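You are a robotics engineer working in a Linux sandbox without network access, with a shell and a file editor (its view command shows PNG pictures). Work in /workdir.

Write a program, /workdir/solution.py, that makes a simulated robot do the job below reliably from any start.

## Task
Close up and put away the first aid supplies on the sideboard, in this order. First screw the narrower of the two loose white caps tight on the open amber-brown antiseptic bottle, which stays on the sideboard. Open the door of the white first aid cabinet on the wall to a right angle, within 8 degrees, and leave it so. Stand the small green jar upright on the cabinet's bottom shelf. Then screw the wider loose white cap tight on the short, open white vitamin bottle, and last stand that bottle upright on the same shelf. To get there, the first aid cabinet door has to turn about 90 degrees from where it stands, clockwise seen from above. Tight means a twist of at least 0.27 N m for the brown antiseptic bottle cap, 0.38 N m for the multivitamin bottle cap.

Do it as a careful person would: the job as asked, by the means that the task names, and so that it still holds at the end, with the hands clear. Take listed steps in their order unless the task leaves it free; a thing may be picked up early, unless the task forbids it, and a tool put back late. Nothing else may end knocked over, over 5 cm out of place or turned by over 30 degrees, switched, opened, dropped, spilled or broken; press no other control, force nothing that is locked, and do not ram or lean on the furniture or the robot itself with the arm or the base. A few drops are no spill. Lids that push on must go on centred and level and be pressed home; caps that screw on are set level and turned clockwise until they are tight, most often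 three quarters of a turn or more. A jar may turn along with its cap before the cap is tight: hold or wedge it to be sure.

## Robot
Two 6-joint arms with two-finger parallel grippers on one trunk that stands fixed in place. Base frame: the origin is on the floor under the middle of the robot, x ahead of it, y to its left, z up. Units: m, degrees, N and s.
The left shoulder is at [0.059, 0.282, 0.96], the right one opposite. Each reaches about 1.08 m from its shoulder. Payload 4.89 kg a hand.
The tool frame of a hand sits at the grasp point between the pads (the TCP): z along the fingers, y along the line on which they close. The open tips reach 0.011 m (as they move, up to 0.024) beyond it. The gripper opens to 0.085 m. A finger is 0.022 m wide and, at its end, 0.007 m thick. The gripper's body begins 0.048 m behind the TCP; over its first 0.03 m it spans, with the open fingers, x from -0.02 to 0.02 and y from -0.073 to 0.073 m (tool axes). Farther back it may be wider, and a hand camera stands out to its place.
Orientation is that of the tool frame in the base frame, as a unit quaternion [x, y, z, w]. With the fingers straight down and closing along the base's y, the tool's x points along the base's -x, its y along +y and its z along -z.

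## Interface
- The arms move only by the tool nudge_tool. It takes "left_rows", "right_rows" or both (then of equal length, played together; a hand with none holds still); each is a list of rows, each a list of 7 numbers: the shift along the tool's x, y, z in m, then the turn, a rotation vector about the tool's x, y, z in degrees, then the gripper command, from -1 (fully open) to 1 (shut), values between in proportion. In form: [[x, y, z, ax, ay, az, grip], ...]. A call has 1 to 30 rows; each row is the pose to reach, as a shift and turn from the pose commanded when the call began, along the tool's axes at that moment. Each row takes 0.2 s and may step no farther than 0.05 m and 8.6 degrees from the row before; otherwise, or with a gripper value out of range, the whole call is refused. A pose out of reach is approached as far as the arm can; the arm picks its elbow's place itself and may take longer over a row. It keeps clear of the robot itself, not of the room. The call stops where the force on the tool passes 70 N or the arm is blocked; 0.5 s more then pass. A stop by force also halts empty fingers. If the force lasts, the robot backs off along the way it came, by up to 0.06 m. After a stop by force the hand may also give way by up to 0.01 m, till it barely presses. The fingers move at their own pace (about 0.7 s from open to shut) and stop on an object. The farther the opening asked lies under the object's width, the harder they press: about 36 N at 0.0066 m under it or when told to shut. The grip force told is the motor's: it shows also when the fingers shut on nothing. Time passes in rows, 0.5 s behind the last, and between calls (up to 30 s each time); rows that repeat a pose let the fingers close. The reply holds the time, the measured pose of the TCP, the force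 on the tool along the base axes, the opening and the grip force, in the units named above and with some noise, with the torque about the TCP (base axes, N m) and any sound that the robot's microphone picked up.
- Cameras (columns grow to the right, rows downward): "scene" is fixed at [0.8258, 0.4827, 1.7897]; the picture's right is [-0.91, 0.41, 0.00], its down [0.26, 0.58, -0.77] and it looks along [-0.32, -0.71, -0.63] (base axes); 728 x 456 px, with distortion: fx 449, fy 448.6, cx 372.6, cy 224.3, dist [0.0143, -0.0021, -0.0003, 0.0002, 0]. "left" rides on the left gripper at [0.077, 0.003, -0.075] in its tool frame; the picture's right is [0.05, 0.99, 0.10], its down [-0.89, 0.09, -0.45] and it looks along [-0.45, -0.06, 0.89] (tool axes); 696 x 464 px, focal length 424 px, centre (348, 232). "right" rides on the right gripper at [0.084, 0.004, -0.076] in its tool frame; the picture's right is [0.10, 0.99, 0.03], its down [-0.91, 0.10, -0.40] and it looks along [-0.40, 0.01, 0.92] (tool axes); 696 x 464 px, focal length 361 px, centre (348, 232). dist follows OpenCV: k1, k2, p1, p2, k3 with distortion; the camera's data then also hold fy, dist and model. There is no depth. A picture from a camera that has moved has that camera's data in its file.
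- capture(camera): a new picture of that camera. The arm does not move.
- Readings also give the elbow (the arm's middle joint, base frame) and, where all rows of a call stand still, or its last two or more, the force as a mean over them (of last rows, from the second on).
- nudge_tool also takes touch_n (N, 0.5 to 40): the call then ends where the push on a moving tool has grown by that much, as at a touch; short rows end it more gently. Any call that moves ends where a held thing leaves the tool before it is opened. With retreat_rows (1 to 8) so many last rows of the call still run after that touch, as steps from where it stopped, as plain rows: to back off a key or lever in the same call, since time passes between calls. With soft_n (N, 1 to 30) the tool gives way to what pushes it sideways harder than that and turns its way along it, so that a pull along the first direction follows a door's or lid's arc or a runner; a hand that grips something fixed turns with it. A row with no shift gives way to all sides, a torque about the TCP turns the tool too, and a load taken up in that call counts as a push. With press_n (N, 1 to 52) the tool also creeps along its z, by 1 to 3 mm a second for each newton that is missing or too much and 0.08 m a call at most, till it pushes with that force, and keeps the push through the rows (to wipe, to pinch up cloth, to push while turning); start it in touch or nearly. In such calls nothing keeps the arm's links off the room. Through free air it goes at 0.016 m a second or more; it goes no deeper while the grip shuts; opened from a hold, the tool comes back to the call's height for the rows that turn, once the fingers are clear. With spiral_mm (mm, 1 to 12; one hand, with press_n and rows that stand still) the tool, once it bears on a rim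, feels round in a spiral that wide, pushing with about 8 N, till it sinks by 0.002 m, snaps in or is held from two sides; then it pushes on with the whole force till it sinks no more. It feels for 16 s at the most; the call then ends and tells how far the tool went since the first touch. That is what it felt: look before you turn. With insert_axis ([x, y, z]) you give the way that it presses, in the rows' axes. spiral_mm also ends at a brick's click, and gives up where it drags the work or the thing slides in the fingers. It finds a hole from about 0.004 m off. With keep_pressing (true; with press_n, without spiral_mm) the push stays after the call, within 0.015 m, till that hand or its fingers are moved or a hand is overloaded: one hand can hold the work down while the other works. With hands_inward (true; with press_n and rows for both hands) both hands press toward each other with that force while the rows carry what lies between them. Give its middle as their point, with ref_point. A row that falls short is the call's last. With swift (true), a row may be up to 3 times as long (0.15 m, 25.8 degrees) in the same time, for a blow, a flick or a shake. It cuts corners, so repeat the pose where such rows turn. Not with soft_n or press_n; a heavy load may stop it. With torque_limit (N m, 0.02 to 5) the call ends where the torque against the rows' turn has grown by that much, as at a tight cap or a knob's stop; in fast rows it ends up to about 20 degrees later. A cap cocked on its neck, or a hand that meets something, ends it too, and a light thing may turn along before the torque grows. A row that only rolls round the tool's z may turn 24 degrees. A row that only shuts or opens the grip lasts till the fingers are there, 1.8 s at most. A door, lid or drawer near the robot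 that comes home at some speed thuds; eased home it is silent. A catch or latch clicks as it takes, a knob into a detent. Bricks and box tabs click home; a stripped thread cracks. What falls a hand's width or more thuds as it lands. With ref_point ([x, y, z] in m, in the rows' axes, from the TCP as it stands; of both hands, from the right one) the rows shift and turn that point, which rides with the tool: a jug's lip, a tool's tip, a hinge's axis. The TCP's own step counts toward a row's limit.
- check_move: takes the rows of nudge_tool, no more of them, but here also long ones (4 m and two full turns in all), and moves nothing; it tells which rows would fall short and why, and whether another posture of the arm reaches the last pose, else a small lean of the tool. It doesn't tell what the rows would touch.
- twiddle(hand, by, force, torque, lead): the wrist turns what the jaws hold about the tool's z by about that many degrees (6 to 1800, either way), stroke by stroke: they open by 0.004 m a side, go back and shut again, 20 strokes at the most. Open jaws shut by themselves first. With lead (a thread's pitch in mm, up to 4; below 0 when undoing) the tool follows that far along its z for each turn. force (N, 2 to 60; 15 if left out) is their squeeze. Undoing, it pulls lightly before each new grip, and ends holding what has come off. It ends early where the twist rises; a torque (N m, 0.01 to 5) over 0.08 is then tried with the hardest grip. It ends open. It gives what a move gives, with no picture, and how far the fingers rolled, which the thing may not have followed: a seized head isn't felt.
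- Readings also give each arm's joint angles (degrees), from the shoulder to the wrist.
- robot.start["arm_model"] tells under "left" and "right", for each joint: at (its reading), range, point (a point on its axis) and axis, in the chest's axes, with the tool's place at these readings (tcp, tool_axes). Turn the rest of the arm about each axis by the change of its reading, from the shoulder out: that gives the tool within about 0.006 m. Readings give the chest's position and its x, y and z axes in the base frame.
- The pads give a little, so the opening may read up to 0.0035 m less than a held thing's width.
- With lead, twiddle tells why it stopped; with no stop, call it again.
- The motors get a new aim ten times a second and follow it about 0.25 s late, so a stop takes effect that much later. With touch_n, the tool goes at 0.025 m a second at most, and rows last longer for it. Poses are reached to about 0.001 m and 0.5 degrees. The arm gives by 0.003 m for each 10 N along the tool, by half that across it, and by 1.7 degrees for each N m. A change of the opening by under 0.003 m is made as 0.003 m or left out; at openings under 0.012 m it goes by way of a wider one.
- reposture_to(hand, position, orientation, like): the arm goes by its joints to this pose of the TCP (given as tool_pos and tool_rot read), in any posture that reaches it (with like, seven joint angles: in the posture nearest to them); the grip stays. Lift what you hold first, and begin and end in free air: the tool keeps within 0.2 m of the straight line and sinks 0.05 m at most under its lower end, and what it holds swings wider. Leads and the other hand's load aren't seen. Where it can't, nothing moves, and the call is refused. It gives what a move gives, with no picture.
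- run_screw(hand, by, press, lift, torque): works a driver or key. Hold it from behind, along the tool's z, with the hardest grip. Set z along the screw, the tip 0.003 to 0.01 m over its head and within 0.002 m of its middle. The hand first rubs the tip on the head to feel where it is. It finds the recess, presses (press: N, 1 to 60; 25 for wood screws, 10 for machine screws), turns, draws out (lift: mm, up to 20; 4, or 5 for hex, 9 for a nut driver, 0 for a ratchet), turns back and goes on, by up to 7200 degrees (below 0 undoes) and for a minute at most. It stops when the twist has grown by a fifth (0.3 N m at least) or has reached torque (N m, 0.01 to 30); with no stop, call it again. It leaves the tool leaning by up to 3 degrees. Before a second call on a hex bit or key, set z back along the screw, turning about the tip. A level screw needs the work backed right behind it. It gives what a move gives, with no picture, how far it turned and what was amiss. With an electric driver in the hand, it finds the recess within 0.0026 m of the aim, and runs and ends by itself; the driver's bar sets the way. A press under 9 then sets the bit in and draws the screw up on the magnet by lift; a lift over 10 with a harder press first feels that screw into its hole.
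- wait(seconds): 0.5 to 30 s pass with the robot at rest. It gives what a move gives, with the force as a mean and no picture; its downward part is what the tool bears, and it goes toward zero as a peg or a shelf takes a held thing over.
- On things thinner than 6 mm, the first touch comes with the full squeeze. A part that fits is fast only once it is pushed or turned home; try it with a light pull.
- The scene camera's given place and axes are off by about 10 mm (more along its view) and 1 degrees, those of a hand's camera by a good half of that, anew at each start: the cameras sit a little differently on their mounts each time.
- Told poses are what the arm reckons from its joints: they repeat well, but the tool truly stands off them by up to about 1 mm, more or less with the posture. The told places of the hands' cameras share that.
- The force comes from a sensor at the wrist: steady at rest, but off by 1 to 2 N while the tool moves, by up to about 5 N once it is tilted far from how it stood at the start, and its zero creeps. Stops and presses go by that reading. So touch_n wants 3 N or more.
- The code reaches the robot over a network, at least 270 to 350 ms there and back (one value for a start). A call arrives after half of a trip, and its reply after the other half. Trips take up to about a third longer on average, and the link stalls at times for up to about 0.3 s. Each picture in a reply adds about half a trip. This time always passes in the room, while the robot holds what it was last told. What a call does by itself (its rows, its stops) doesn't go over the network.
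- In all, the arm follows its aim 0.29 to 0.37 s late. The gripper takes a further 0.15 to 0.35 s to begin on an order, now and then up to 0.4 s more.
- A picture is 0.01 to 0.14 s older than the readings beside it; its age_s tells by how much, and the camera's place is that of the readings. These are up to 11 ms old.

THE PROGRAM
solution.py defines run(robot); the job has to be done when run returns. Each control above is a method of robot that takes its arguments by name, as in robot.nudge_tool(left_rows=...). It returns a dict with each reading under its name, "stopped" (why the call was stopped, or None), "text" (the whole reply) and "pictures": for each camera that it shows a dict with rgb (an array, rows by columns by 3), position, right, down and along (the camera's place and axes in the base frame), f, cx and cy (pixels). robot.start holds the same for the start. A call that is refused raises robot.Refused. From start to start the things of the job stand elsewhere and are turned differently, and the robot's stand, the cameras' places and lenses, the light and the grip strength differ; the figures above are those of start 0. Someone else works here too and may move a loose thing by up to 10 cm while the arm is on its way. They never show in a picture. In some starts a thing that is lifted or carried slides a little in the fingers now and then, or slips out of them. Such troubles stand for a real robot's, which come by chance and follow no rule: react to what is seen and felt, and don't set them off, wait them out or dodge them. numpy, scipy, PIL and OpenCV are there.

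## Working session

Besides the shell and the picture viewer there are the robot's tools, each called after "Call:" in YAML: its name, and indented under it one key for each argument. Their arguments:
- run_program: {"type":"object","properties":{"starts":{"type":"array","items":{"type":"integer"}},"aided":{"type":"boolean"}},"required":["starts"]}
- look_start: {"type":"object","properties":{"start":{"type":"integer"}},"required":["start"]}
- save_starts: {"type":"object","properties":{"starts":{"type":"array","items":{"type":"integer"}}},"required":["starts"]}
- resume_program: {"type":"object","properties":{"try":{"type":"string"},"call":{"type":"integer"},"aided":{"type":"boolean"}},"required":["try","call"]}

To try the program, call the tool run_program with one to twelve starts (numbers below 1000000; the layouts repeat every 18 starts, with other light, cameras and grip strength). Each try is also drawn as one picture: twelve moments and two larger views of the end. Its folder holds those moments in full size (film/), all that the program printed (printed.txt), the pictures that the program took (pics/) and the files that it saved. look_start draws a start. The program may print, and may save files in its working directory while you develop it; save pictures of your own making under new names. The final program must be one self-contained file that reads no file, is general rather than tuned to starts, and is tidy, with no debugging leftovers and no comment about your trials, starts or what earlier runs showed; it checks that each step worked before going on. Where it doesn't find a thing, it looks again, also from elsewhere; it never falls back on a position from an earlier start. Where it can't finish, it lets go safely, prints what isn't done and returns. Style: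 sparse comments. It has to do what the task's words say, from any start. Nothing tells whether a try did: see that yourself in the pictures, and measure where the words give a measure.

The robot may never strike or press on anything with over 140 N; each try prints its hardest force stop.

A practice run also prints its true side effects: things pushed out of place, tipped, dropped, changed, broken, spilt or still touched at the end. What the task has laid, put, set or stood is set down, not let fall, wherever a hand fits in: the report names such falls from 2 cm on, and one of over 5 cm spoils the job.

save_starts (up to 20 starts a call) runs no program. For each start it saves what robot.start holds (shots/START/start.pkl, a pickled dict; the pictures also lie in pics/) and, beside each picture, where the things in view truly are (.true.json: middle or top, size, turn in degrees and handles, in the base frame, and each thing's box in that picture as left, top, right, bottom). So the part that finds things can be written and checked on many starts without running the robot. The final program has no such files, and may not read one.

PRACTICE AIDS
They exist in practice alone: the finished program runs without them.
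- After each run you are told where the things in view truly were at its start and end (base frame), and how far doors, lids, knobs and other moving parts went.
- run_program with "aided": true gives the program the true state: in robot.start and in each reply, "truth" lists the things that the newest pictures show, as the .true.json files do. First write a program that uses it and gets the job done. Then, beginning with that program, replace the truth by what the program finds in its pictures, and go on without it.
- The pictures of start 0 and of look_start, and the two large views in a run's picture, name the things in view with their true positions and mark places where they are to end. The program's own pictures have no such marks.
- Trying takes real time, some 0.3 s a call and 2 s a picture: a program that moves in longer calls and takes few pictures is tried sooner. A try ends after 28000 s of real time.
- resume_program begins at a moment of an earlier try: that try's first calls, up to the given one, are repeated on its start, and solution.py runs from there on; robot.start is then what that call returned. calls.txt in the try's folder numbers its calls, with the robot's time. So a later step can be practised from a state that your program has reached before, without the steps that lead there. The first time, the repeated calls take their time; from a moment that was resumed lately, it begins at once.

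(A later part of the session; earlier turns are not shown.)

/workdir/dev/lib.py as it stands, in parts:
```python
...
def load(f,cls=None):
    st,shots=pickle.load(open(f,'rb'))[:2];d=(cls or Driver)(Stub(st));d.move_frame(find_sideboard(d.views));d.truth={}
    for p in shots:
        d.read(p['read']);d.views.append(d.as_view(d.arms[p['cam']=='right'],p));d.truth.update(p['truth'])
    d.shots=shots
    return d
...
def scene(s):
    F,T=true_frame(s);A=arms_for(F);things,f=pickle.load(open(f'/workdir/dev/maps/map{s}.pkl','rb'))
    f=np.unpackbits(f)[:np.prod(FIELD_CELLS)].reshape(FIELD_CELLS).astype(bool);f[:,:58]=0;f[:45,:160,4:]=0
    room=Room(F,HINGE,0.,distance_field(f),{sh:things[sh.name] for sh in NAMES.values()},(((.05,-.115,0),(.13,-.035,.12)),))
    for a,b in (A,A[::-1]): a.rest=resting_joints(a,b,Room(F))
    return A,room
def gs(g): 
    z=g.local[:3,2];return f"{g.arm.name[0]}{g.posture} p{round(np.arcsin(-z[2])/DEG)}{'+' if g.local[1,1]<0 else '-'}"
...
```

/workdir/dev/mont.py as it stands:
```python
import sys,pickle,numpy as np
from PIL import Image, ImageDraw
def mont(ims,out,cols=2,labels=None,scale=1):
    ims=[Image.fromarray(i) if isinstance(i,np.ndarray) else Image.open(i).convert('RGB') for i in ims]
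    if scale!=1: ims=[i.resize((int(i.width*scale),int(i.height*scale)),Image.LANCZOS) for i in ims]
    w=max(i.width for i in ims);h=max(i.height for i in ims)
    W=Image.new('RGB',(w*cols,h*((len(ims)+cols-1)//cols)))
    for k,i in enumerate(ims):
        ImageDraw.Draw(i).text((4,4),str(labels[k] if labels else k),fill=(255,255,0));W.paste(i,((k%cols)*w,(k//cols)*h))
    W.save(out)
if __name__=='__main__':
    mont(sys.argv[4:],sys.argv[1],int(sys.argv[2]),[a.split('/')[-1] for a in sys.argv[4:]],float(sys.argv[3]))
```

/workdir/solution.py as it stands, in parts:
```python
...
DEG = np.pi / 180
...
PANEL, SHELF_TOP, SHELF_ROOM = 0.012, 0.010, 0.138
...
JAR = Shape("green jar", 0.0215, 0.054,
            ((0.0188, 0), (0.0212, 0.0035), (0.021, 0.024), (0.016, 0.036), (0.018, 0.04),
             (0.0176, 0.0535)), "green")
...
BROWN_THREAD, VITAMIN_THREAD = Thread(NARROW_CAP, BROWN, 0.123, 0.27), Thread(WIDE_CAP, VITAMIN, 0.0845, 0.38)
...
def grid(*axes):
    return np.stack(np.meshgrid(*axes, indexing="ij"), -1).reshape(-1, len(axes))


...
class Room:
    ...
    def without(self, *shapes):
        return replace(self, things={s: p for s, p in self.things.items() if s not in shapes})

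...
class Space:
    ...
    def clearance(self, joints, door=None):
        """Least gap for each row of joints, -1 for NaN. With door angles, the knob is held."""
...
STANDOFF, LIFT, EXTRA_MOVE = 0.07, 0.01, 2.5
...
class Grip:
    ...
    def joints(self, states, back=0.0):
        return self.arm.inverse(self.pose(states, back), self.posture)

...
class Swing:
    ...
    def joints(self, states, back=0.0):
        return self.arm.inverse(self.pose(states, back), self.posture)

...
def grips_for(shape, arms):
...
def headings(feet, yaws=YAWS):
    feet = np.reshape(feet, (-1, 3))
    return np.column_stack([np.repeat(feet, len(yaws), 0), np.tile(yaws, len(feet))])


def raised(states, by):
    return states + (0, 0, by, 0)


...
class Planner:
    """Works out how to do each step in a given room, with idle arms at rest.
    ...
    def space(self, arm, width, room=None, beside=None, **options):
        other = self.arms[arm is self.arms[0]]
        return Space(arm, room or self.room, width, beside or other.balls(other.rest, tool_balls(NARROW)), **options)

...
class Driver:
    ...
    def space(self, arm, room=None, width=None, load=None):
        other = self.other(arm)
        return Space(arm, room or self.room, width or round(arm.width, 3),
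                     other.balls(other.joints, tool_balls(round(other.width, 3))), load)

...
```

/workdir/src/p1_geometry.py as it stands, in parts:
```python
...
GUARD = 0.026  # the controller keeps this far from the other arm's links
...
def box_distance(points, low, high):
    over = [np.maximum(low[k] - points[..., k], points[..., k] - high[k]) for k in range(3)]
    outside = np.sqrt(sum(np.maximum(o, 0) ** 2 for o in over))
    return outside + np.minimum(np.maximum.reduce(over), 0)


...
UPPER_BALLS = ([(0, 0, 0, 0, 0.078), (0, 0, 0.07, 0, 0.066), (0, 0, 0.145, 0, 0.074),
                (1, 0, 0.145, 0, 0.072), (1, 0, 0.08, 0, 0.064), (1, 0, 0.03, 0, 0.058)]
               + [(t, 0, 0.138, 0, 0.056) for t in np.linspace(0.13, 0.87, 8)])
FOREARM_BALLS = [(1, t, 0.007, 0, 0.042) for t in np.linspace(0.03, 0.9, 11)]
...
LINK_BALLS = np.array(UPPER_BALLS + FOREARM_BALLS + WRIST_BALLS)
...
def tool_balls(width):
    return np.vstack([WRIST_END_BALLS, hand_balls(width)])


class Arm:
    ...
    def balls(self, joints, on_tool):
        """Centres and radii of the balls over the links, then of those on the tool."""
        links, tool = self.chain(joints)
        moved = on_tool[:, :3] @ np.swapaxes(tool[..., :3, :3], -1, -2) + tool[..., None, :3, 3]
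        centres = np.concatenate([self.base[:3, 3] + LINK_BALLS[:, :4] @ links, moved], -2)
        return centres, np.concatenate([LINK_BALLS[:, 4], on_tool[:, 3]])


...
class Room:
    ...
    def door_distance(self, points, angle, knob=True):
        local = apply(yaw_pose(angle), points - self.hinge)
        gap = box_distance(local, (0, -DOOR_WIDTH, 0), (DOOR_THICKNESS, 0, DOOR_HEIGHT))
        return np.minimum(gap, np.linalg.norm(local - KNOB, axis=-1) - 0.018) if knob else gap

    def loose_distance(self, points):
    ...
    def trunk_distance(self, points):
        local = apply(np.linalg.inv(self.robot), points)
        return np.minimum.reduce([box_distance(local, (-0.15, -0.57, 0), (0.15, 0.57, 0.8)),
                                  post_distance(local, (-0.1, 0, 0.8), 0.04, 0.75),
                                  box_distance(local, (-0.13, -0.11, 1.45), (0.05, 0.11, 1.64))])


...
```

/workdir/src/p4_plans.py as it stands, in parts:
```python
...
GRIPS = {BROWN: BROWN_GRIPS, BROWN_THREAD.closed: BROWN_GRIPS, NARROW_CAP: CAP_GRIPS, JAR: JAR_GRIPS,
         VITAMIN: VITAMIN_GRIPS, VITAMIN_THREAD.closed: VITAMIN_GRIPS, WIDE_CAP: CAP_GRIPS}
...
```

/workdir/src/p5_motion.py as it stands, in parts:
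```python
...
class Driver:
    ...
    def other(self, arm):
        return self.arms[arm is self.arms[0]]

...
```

View /workdir/view/a.png

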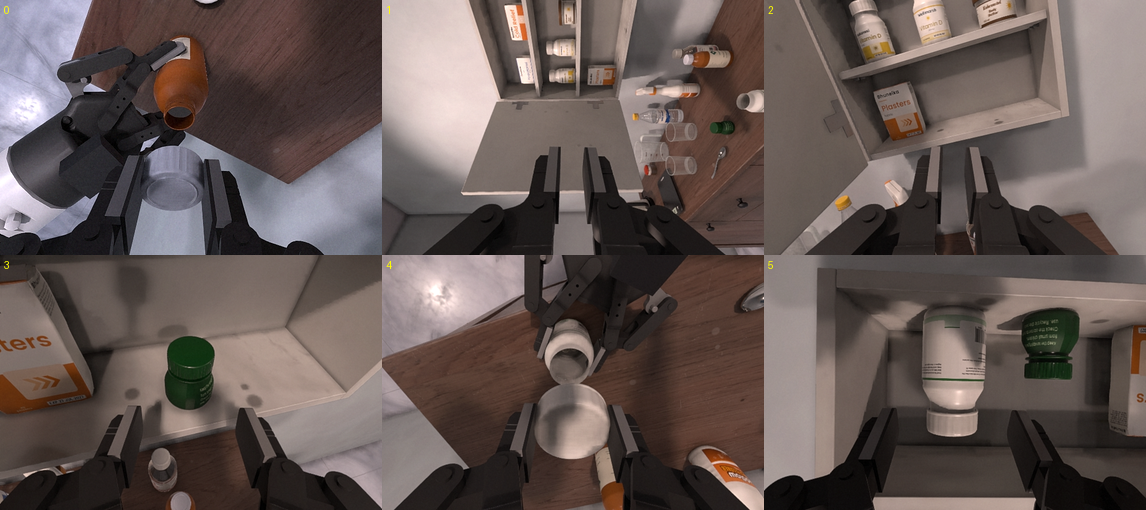

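```bash
cd /workdir; ls -l --time-style=full-iso runs/012*/printed.txt runs/011*/printed.txt runs/012*/solution.py | awk '{print $7,$9}' | cut -c1-8,19-; cd dev; cat > t18.py <<'E'
from lib import *
import lib
for s in (6,10):
  A,room=scene(s);print(s,A[0].base[:3,3],A[1].base[:3,3],np.arctan2(A[0].base[1,0],A[0].base[0,0])/DEG)
  for door in (90,95):
    P=Planner(A,replace(room,door=door*DEG))
    for shape in (JAR,VITAMIN_THREAD.closed):
        places = grid(shape.radius + np.array([0.028,0.036]), np.arange(-0.32, -0.05, 0.01), [SHELF_TOP])
        goals = headings(room.hinge + places, np.arange(-60, 61, 5) * DEG);out=[]
        for g in grips_for(shape,A):
            sp=P.space(g.arm,g.opening,P.room.without(shape),low=True)
            q=g.joints(raised(goals,.002),np.linspace(0,STANDOFF,4)[:,None]);c=sp.clearance(q).min(0);k=c.argmax()
            if c[k]>-.012: out.append(f'{gs(g)} {c[k]*1e3:.0f}mm n{(c>.003).sum()} y{goals[k,1]:.2f} {goals[k,3]/DEG:.0f}')
        print(' ',door,shape.name,out)
E
OMP_NUM_THREADS=1 python3 t18.py
```

```text
07:45:08 runs/011_start6/printed.txt
07:51:25 runs/012_start10/printed.txt
07:51:25 runs/012_start10/solution.py
07:51:24 runs/012_start11/printed.txt
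07:51:24 runs/012_start11/solution.py
07:50:54 runs/012_start12/printed.txt
07:50:54 runs/012_start12/solution.py
07:51:25 runs/012_start13/printed.txt
07:51:25 runs/012_start13/solution.py
07:50:55 runs/012_start14/printed.txt
07:50:54 runs/012_start14/solution.py
07:50:56 runs/012_start15/printed.txt
07:50:55 runs/012_start15/solution.py
07:50:55 runs/012_start16/printed.txt
07:50:55 runs/012_start16/solution.py
07:51:52 runs/012_start17/printed.txt
07:51:52 runs/012_start17/solution.py
07:51:53 runs/012_start6/printed.txt
07:51:52 runs/012_start6/solution.py
07:51:24 runs/012_start9/printed.txt
07:51:23 runs/012_start9/solution.py
6 [-0.6778  0.5435  0.153 ] [-1.2185 -0.0994  0.153 ] -40.060448290851745
  90 green jar ['l(1, -1) p21+ -10mm n0 y0.15 15', 'l(1, -1) p30+ -2mm n0 y0.20 0', 'l(1, -1) p42- 7mm n51 y0.17 0', 'l(-1, -1) p42- -4mm n0 y0.20 40']
  90 vitamin bottle ['l(-1, 1) p25+ -9mm n0 y0.11 10', 'l(-1, 1) p28- -11mm n0 y0.11 10', 'l(1, -1) p15+ -12mm n0 y0.12 40', 'l(1, -1) p25+ 4mm n14 y0.26 0', 'l(1, -1) p28- 18mm n88 y0.24 0', 'l(1, -1) p36- 6mm n28 y0.20 0', 'l(-1, -1) p8+ -4mm n0 y0.23 50', 'l(-1, -1) p15+ -9mm n0 y0.23 50', 'l(-1, -1) p28- -7mm n0 y0.26 45', 'l(-1, -1) p36- -9mm n0 y0.22 40']
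  95 green jar ['l(1, 1) p21+ -8mm n0 y0.16 15', 'l(1, 1) p30+ -6mm n0 y0.16 20', 'l(1, 1) p42- -12mm n0 y0.17 30', 'l(-1, 1) p21+ -0mm n0 y0.16 15', 'l(-1, 1) p30+ -6mm n0 y0.15 10', 'l(1, -1) p21+ -10mm n0 y0.15 15', 'l(1, -1) p30+ -2mm n0 y0.20 0', 'l(1, -1) p42- 7mm n51 y0.17 0', 'l(-1, -1) p42- -4mm n0 y0.20 40']
  95 vitamin bottle ['l(1, 1) p15+ -7mm n0 y0.15 10', 'l(1, 1) p25+ -6mm n0 y0.17 20', 'l(1, 1) p28- -7mm n0 y0.16 20', 'l(1, 1) p36- -9mm n0 y0.18 30', 'l(-1, 1) p8+ -5mm n0 y0.15 10', 'l(-1, 1) p15+ -8mm n0 y0.15 10', 'l(-1, 1) p25+ -2mm n0 y0.17 15', 'l(-1, 1) p28- -6mm n0 y0.16 10', 'l(1, -1) p15+ -12mm n0 y0.12 40', 'l(1, -1) p25+ 4mm n14 y0.26 0', 'l(1, -1) p28- 18mm n88 y0.24 0', 'l(1, -1) p36- 6mm n28 y0.20 0', 'l(-1, -1) p8+ -4mm n0 y0.23 50', 'l(-1, -1) p15+ -9mm n0 y0.23 50', 'l(-1, -1) p28- -7mm n0 y0.26 45', 'l(-1, -1) p36- -9mm n0 y0.22 40']
10 [-0.681   0.5161  0.152 ] [-1.279  -0.0738  0.152 ] -45.38978555505597
  90 green jar ['l(-1, 1) p30+ -11mm n0 y0.15 15', 'l(1, -1) p21+ -6mm n0 y0.16 15', 'l(1, -1) p30+ -2mm n0 y0.15 5']
  90 vitamin bottle ['l(1, 1) p15+ -9mm n0 y0.11 10', 'l(1, 1) p25+ -9mm n0 y0.11 10', 'l(1, 1) p28- -11mm n0 y0.11 10', 'l(-1, 1) p8+ -9mm n0 y0.11 10', 'l(-1, 1) p15+ -9mm n0 y0.11 10', 'l(-1, 1) p25+ -9mm n0 y0.11 10', 'l(-1, 1) p28- -10mm n0 y0.11 5', 'l(1, -1) p15+ -10mm n0 y0.11 20', 'l(1, -1) p25+ 3mm n4 y0.18 10', 'l(1, -1) p28- 16mm n21 y0.19 10', 'l(1, -1) p36- -2mm n0 y0.18 25', 'l(-1, -1) p8+ -9mm n0 y0.11 50', 'l(-1, -1) p15+ -10mm n0 y0.11 50', 'l(-1, -1) p28- -11mm n0 y0.11 45']
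  95 green jar ['l(1, 1) p21+ 7mm n5 y0.17 15', 'l(1, 1) p30+ -2mm n0 y0.15 5', 'l(1, 1) p42- -2mm n0 y0.19 35', 'l(-1, 1) p21+ 6mm n3 y0.17 15', 'l(-1, 1) p30+ -2mm n0 y0.16 10', 'l(1, -1) p21+ -6mm n0 y0.16 15', 'l(1, -1) p30+ -2mm n0 y0.15 5']
  95 vitamin bottle ['l(1, 1) p15+ 6mm n3 y0.17 15', 'l(1, 1) p25+ 2mm n0 y0.17 15', 'l(1, 1) p28- 3mm n0 y0.19 25', 'l(1, 1) p36- -2mm n0 y0.17 15', 'l(-1, 1) p8+ 4mm n2 y0.16 10', 'l(-1, 1) p15+ 6mm n3 y0.17 15', 'l(-1, 1) p25+ 2mm n0 y0.17 15', 'l(-1, 1) p28- 1mm n0 y0.16 10', 'l(-1, 1) p36- -11mm n0 y0.15 0', 'l(1, -1) p15+ -10mm n0 y0.11 20', 'l(1, -1) p25+ 3mm n4 y0.18 10', 'l(1, -1) p28- 16mm n21 y0.19 10', 'l(1, -1) p36- -2mm n0 y0.18 25', 'l(-1, -1) p8+ -9mm n0 y0.11 50', 'l(-1, -1) p15+ -10mm n0 y0.11 50', 'l(-1, -1) p28- -11mm n0 y0.11 45']
```

```bash
cd /workdir/dev; cat > t18.py <<'E'
from lib import *
import lib
for s in (6,10):
  A,room=scene(s)
  for door in (90,95):
    P=Planner(A,replace(room,door=door*DEG))
    for shape,h in ((JAR,.022),(VITAMIN_THREAD.closed,.045)):
        GRIPS[shape]=[(p,c,h,0) for c in(1,-1) for p in range(5,50,5)]
        places = grid(shape.radius + np.array([0.031]), np.arange(-0.32, -0.05, 0.01), [SHELF_TOP])
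        goals = headings(room.hinge + places, np.arange(-60, 61, 5) * DEG);out={}
        for g in grips_for(shape,A):
            sp=P.space(g.arm,g.opening,P.room.without(shape),low=True)
            q=g.joints(raised(goals,.002),np.linspace(0,STANDOFF,4)[:,None]);c=sp.clearance(q).min(0);k=c.argmax();ok=goals[c>.003,1]
            if c[k]>.003 and (door==90 or g.posture[1]>0): out.setdefault(g.posture,[]).append(f'{gs(g).split()[-1]} {c[k]*1e3:.0f} {ok.min()*100:.0f}-{ok.max()*100:.0f}')
        print(s,door,shape.name,out)
E
OMP_NUM_THREADS=1 python3 t18.py
```

```text
6 90 green jar {(1, -1): ['p30- 9 16-26', 'p35- 8 16-30', 'p40- 8 16-27'], (-1, -1): ['p20- 5 26-26', 'p25- 7 25-27', 'p30- 4 24-25']}
6 90 vitamin bottle {(1, -1): ['p25- 19 17-26', 'p30- 13 17-27', 'p35- 5 18-25'], (-1, -1): ['p15- 7 26-26']}
6 95 green jar {}
6 95 vitamin bottle {}
10 90 green jar {(1, -1): ['p30- 9 16-19', 'p35- 8 16-18']}
10 90 vitamin bottle {(1, -1): ['p20+ 4 17-17', 'p20- 4 17-17', 'p25- 16 17-21', 'p30- 10 17-20']}
10 95 green jar {(1, 1): ['p15+ 8 16-18', 'p20+ 5 16-18', 'p25+ 4 17-17', 'p5- 5 16-17', 'p10- 5 16-17', 'p15- 8 16-18', 'p20- 5 16-18', 'p25- 6 17-18', 'p35- 3 20-20'], (-1, 1): ['p5+ 5 16-17', 'p10+ 5 16-16', 'p15+ 6 16-18', 'p20+ 6 17-17', 'p25+ 4 17-17', 'p15- 6 16-18', 'p20- 6 17-17', 'p25- 5 17-17']}
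10 95 vitamin bottle {(1, 1): ['p10+ 5 18-18', 'p15+ 5 17-17', 'p20+ 5 17-17', 'p10- 5 18-18', 'p15- 5 17-17', 'p20- 5 17-17', 'p25- 4 18-18'], (-1, 1): ['p5+ 4 17-17', 'p10+ 6 18-18', 'p15+ 5 17-18', 'p20+ 5 17-17', 'p10- 6 18-18', 'p15- 5 17-18', 'p20- 5 17-17']}
```

```bash
cd /workdir/dev; cat >> lib.py <<'E'
def why(sp,q):
    if not np.isfinite(q).all(): return 'ik'
    own=tool_balls(sp.width);c,r=sp.arm.balls(q,own if sp.load is None else np.vstack([own,sp.load]));R=sp.room
    G={f'box{i}':box_distance(c,*b) for i,b in enumerate(R.boxes)};G.update(loose=R.loose_distance(c),trunk=R.trunk_distance(c)-.01,door=R.door_distance(c,R.door))
    if sp.other is not None: G['other']=(cdist(c,sp.other[0])-sp.other[1]).min(1)-GUARD
    k=min(G,key=lambda k:(G[k]-r).min());return f'{k}/b{(G[k]-r).argmin()}:{(G[k]-r).min()*1e3:.0f}'
E
cat > t18.py <<'E'
from lib import *
T=pickle.load(open('/workdir/runs/018_start3/shots.pkl','rb'))[1][-1]['truth']
for k in T:
    if 'shelf' in k or 'plaster' in k: print(T[k])
print(len(UPPER_BALLS),len(UPPER_BALLS+FOREARM_BALLS),len(LINK_BALLS))
A,room=scene(10);P=Planner(A,replace(room,door=92*DEG));shape=VITAMIN_THREAD.closed
GRIPS[shape]=[(p,c,.045,0) for c in(1,-1) for p in range(5,50,5)]
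for y in np.arange(.12,.29,.02):
    goals = headings([-.147+.05,y,.332], np.arange(-60, 61, 5) * DEG);out=[]
    for g in grips_for(shape,A[:1]):
        sp=P.space(g.arm,.06,P.room.without(shape),low=True)
        q=g.joints(raised(goals,.002),np.linspace(0,STANDOFF,4)[:,None]);C=sp.clearance(q);c=C.min(0);k=c.argmax();i=C[:,k].argmin()
        out.append((c[k],g.posture,f'{gs(g)} {c[k]*1e3:.0f} yaw{goals[k,3]/DEG:.0f} back{i} {why(sp,q[i,k])} {(q[i,k]/DEG).round()}'))
    print(round(y,2),*[max(o for o in out if o[1][1]==s)[2] for s in(-1,1)],sep=' | ')
E
OMP_NUM_THREADS=1 python3 t18.py
```

```text
{'name': 'bottom first aid cabinet shelf', 'top': [0.924, 0.099, 1.137], 'size': [0.328, 0.1], 'yaw': -83.0}
{'name': 'box of plasters', 'centre': [0.911, 0.206, 1.19], 'size': [0.072, 0.026, 0.105], 'yaw': -82.0, 'tilt': 0, 'foot_top_z': [1.137, 1.242]}
14 25 31
0.12 | l(-1, -1) p5- -14 yaw40 back0 box5/b44:-14 [-159.  -88.   55.  220.  -17.  163.] | l(1, 1) p15- -14 yaw0 back0 box5/b44:-14 [-11.  19. 102. 193. 123.  10.]
0.14 | l(1, -1) p35- -8 yaw5 back0 box5/b40:-8 [-165.  -79.   48.  -62.   42. -129.] | l(-1, 1) p10+ -8 yaw5 back0 box5/b54:-8 [ -11.   19.   76.   -8. -129.    8.]
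0.16 | l(1, -1) p30- 10 yaw5 back0 box5/b41:10 [-165.  -82.   57.  -61.   38. -133.] | l(-1, 1) p25- -4 yaw15 back0 door/b14:-4 [ -11.   29.   55.  -42. -134. -154.]
0.18 | l(1, -1) p30- 17 yaw10 back0 box4/b46:17 [-166.  -83.   57.  -57.   36. -126.] | l(-1, 1) p25- -3 yaw20 back0 box4/b25:-3 [ -11.   30.   54.  -45. -137. -150.]
0.2 | l(1, -1) p30- 16 yaw15 back0 box4/b46:16 [-166.  -84.   57.  -52.   33. -119.] | l(1, 1) p35- -11 yaw40 back0 door/b16:-11 [-12.  17.  83. 123. 142.  63.]
0.22 | l(1, -1) p25- -1 yaw20 back0 loose/b3:-1 [-166.  -87.   60.  -48.   27. -113.] | l(-1, 1) p25- -14 yaw25 back0 door/b14:-14 [ -14.   28.   56.  -45. -139. -147.]
0.24 | l(-1, -1) p10- -26 yaw50 back0 loose/b3:-26 [-166.  -91.   69.  221.  -22.  154.] | l(1, 1) p35- -18 yaw40 back0 door/b17:-18 [-15.  14.  89. 128. 141.  58.]
0.26 | l(1, -1) p5- -1000 yaw-60 back0 ik [nan nan nan nan nan nan] | l(1, 1) p35- -22 yaw45 back0 door/b17:-22 [-16.  14.  88. 123. 142.  64.]
0.28 | l(1, -1) p45+ -57 yaw-45 back1 door/b31:-57 [164. -75.  60. -59. 101. -11.] | l(1, 1) p5- -27 yaw-15 back3 door/b27:-27 [-41.  -1. 134. 218.  79.  -1.]
```

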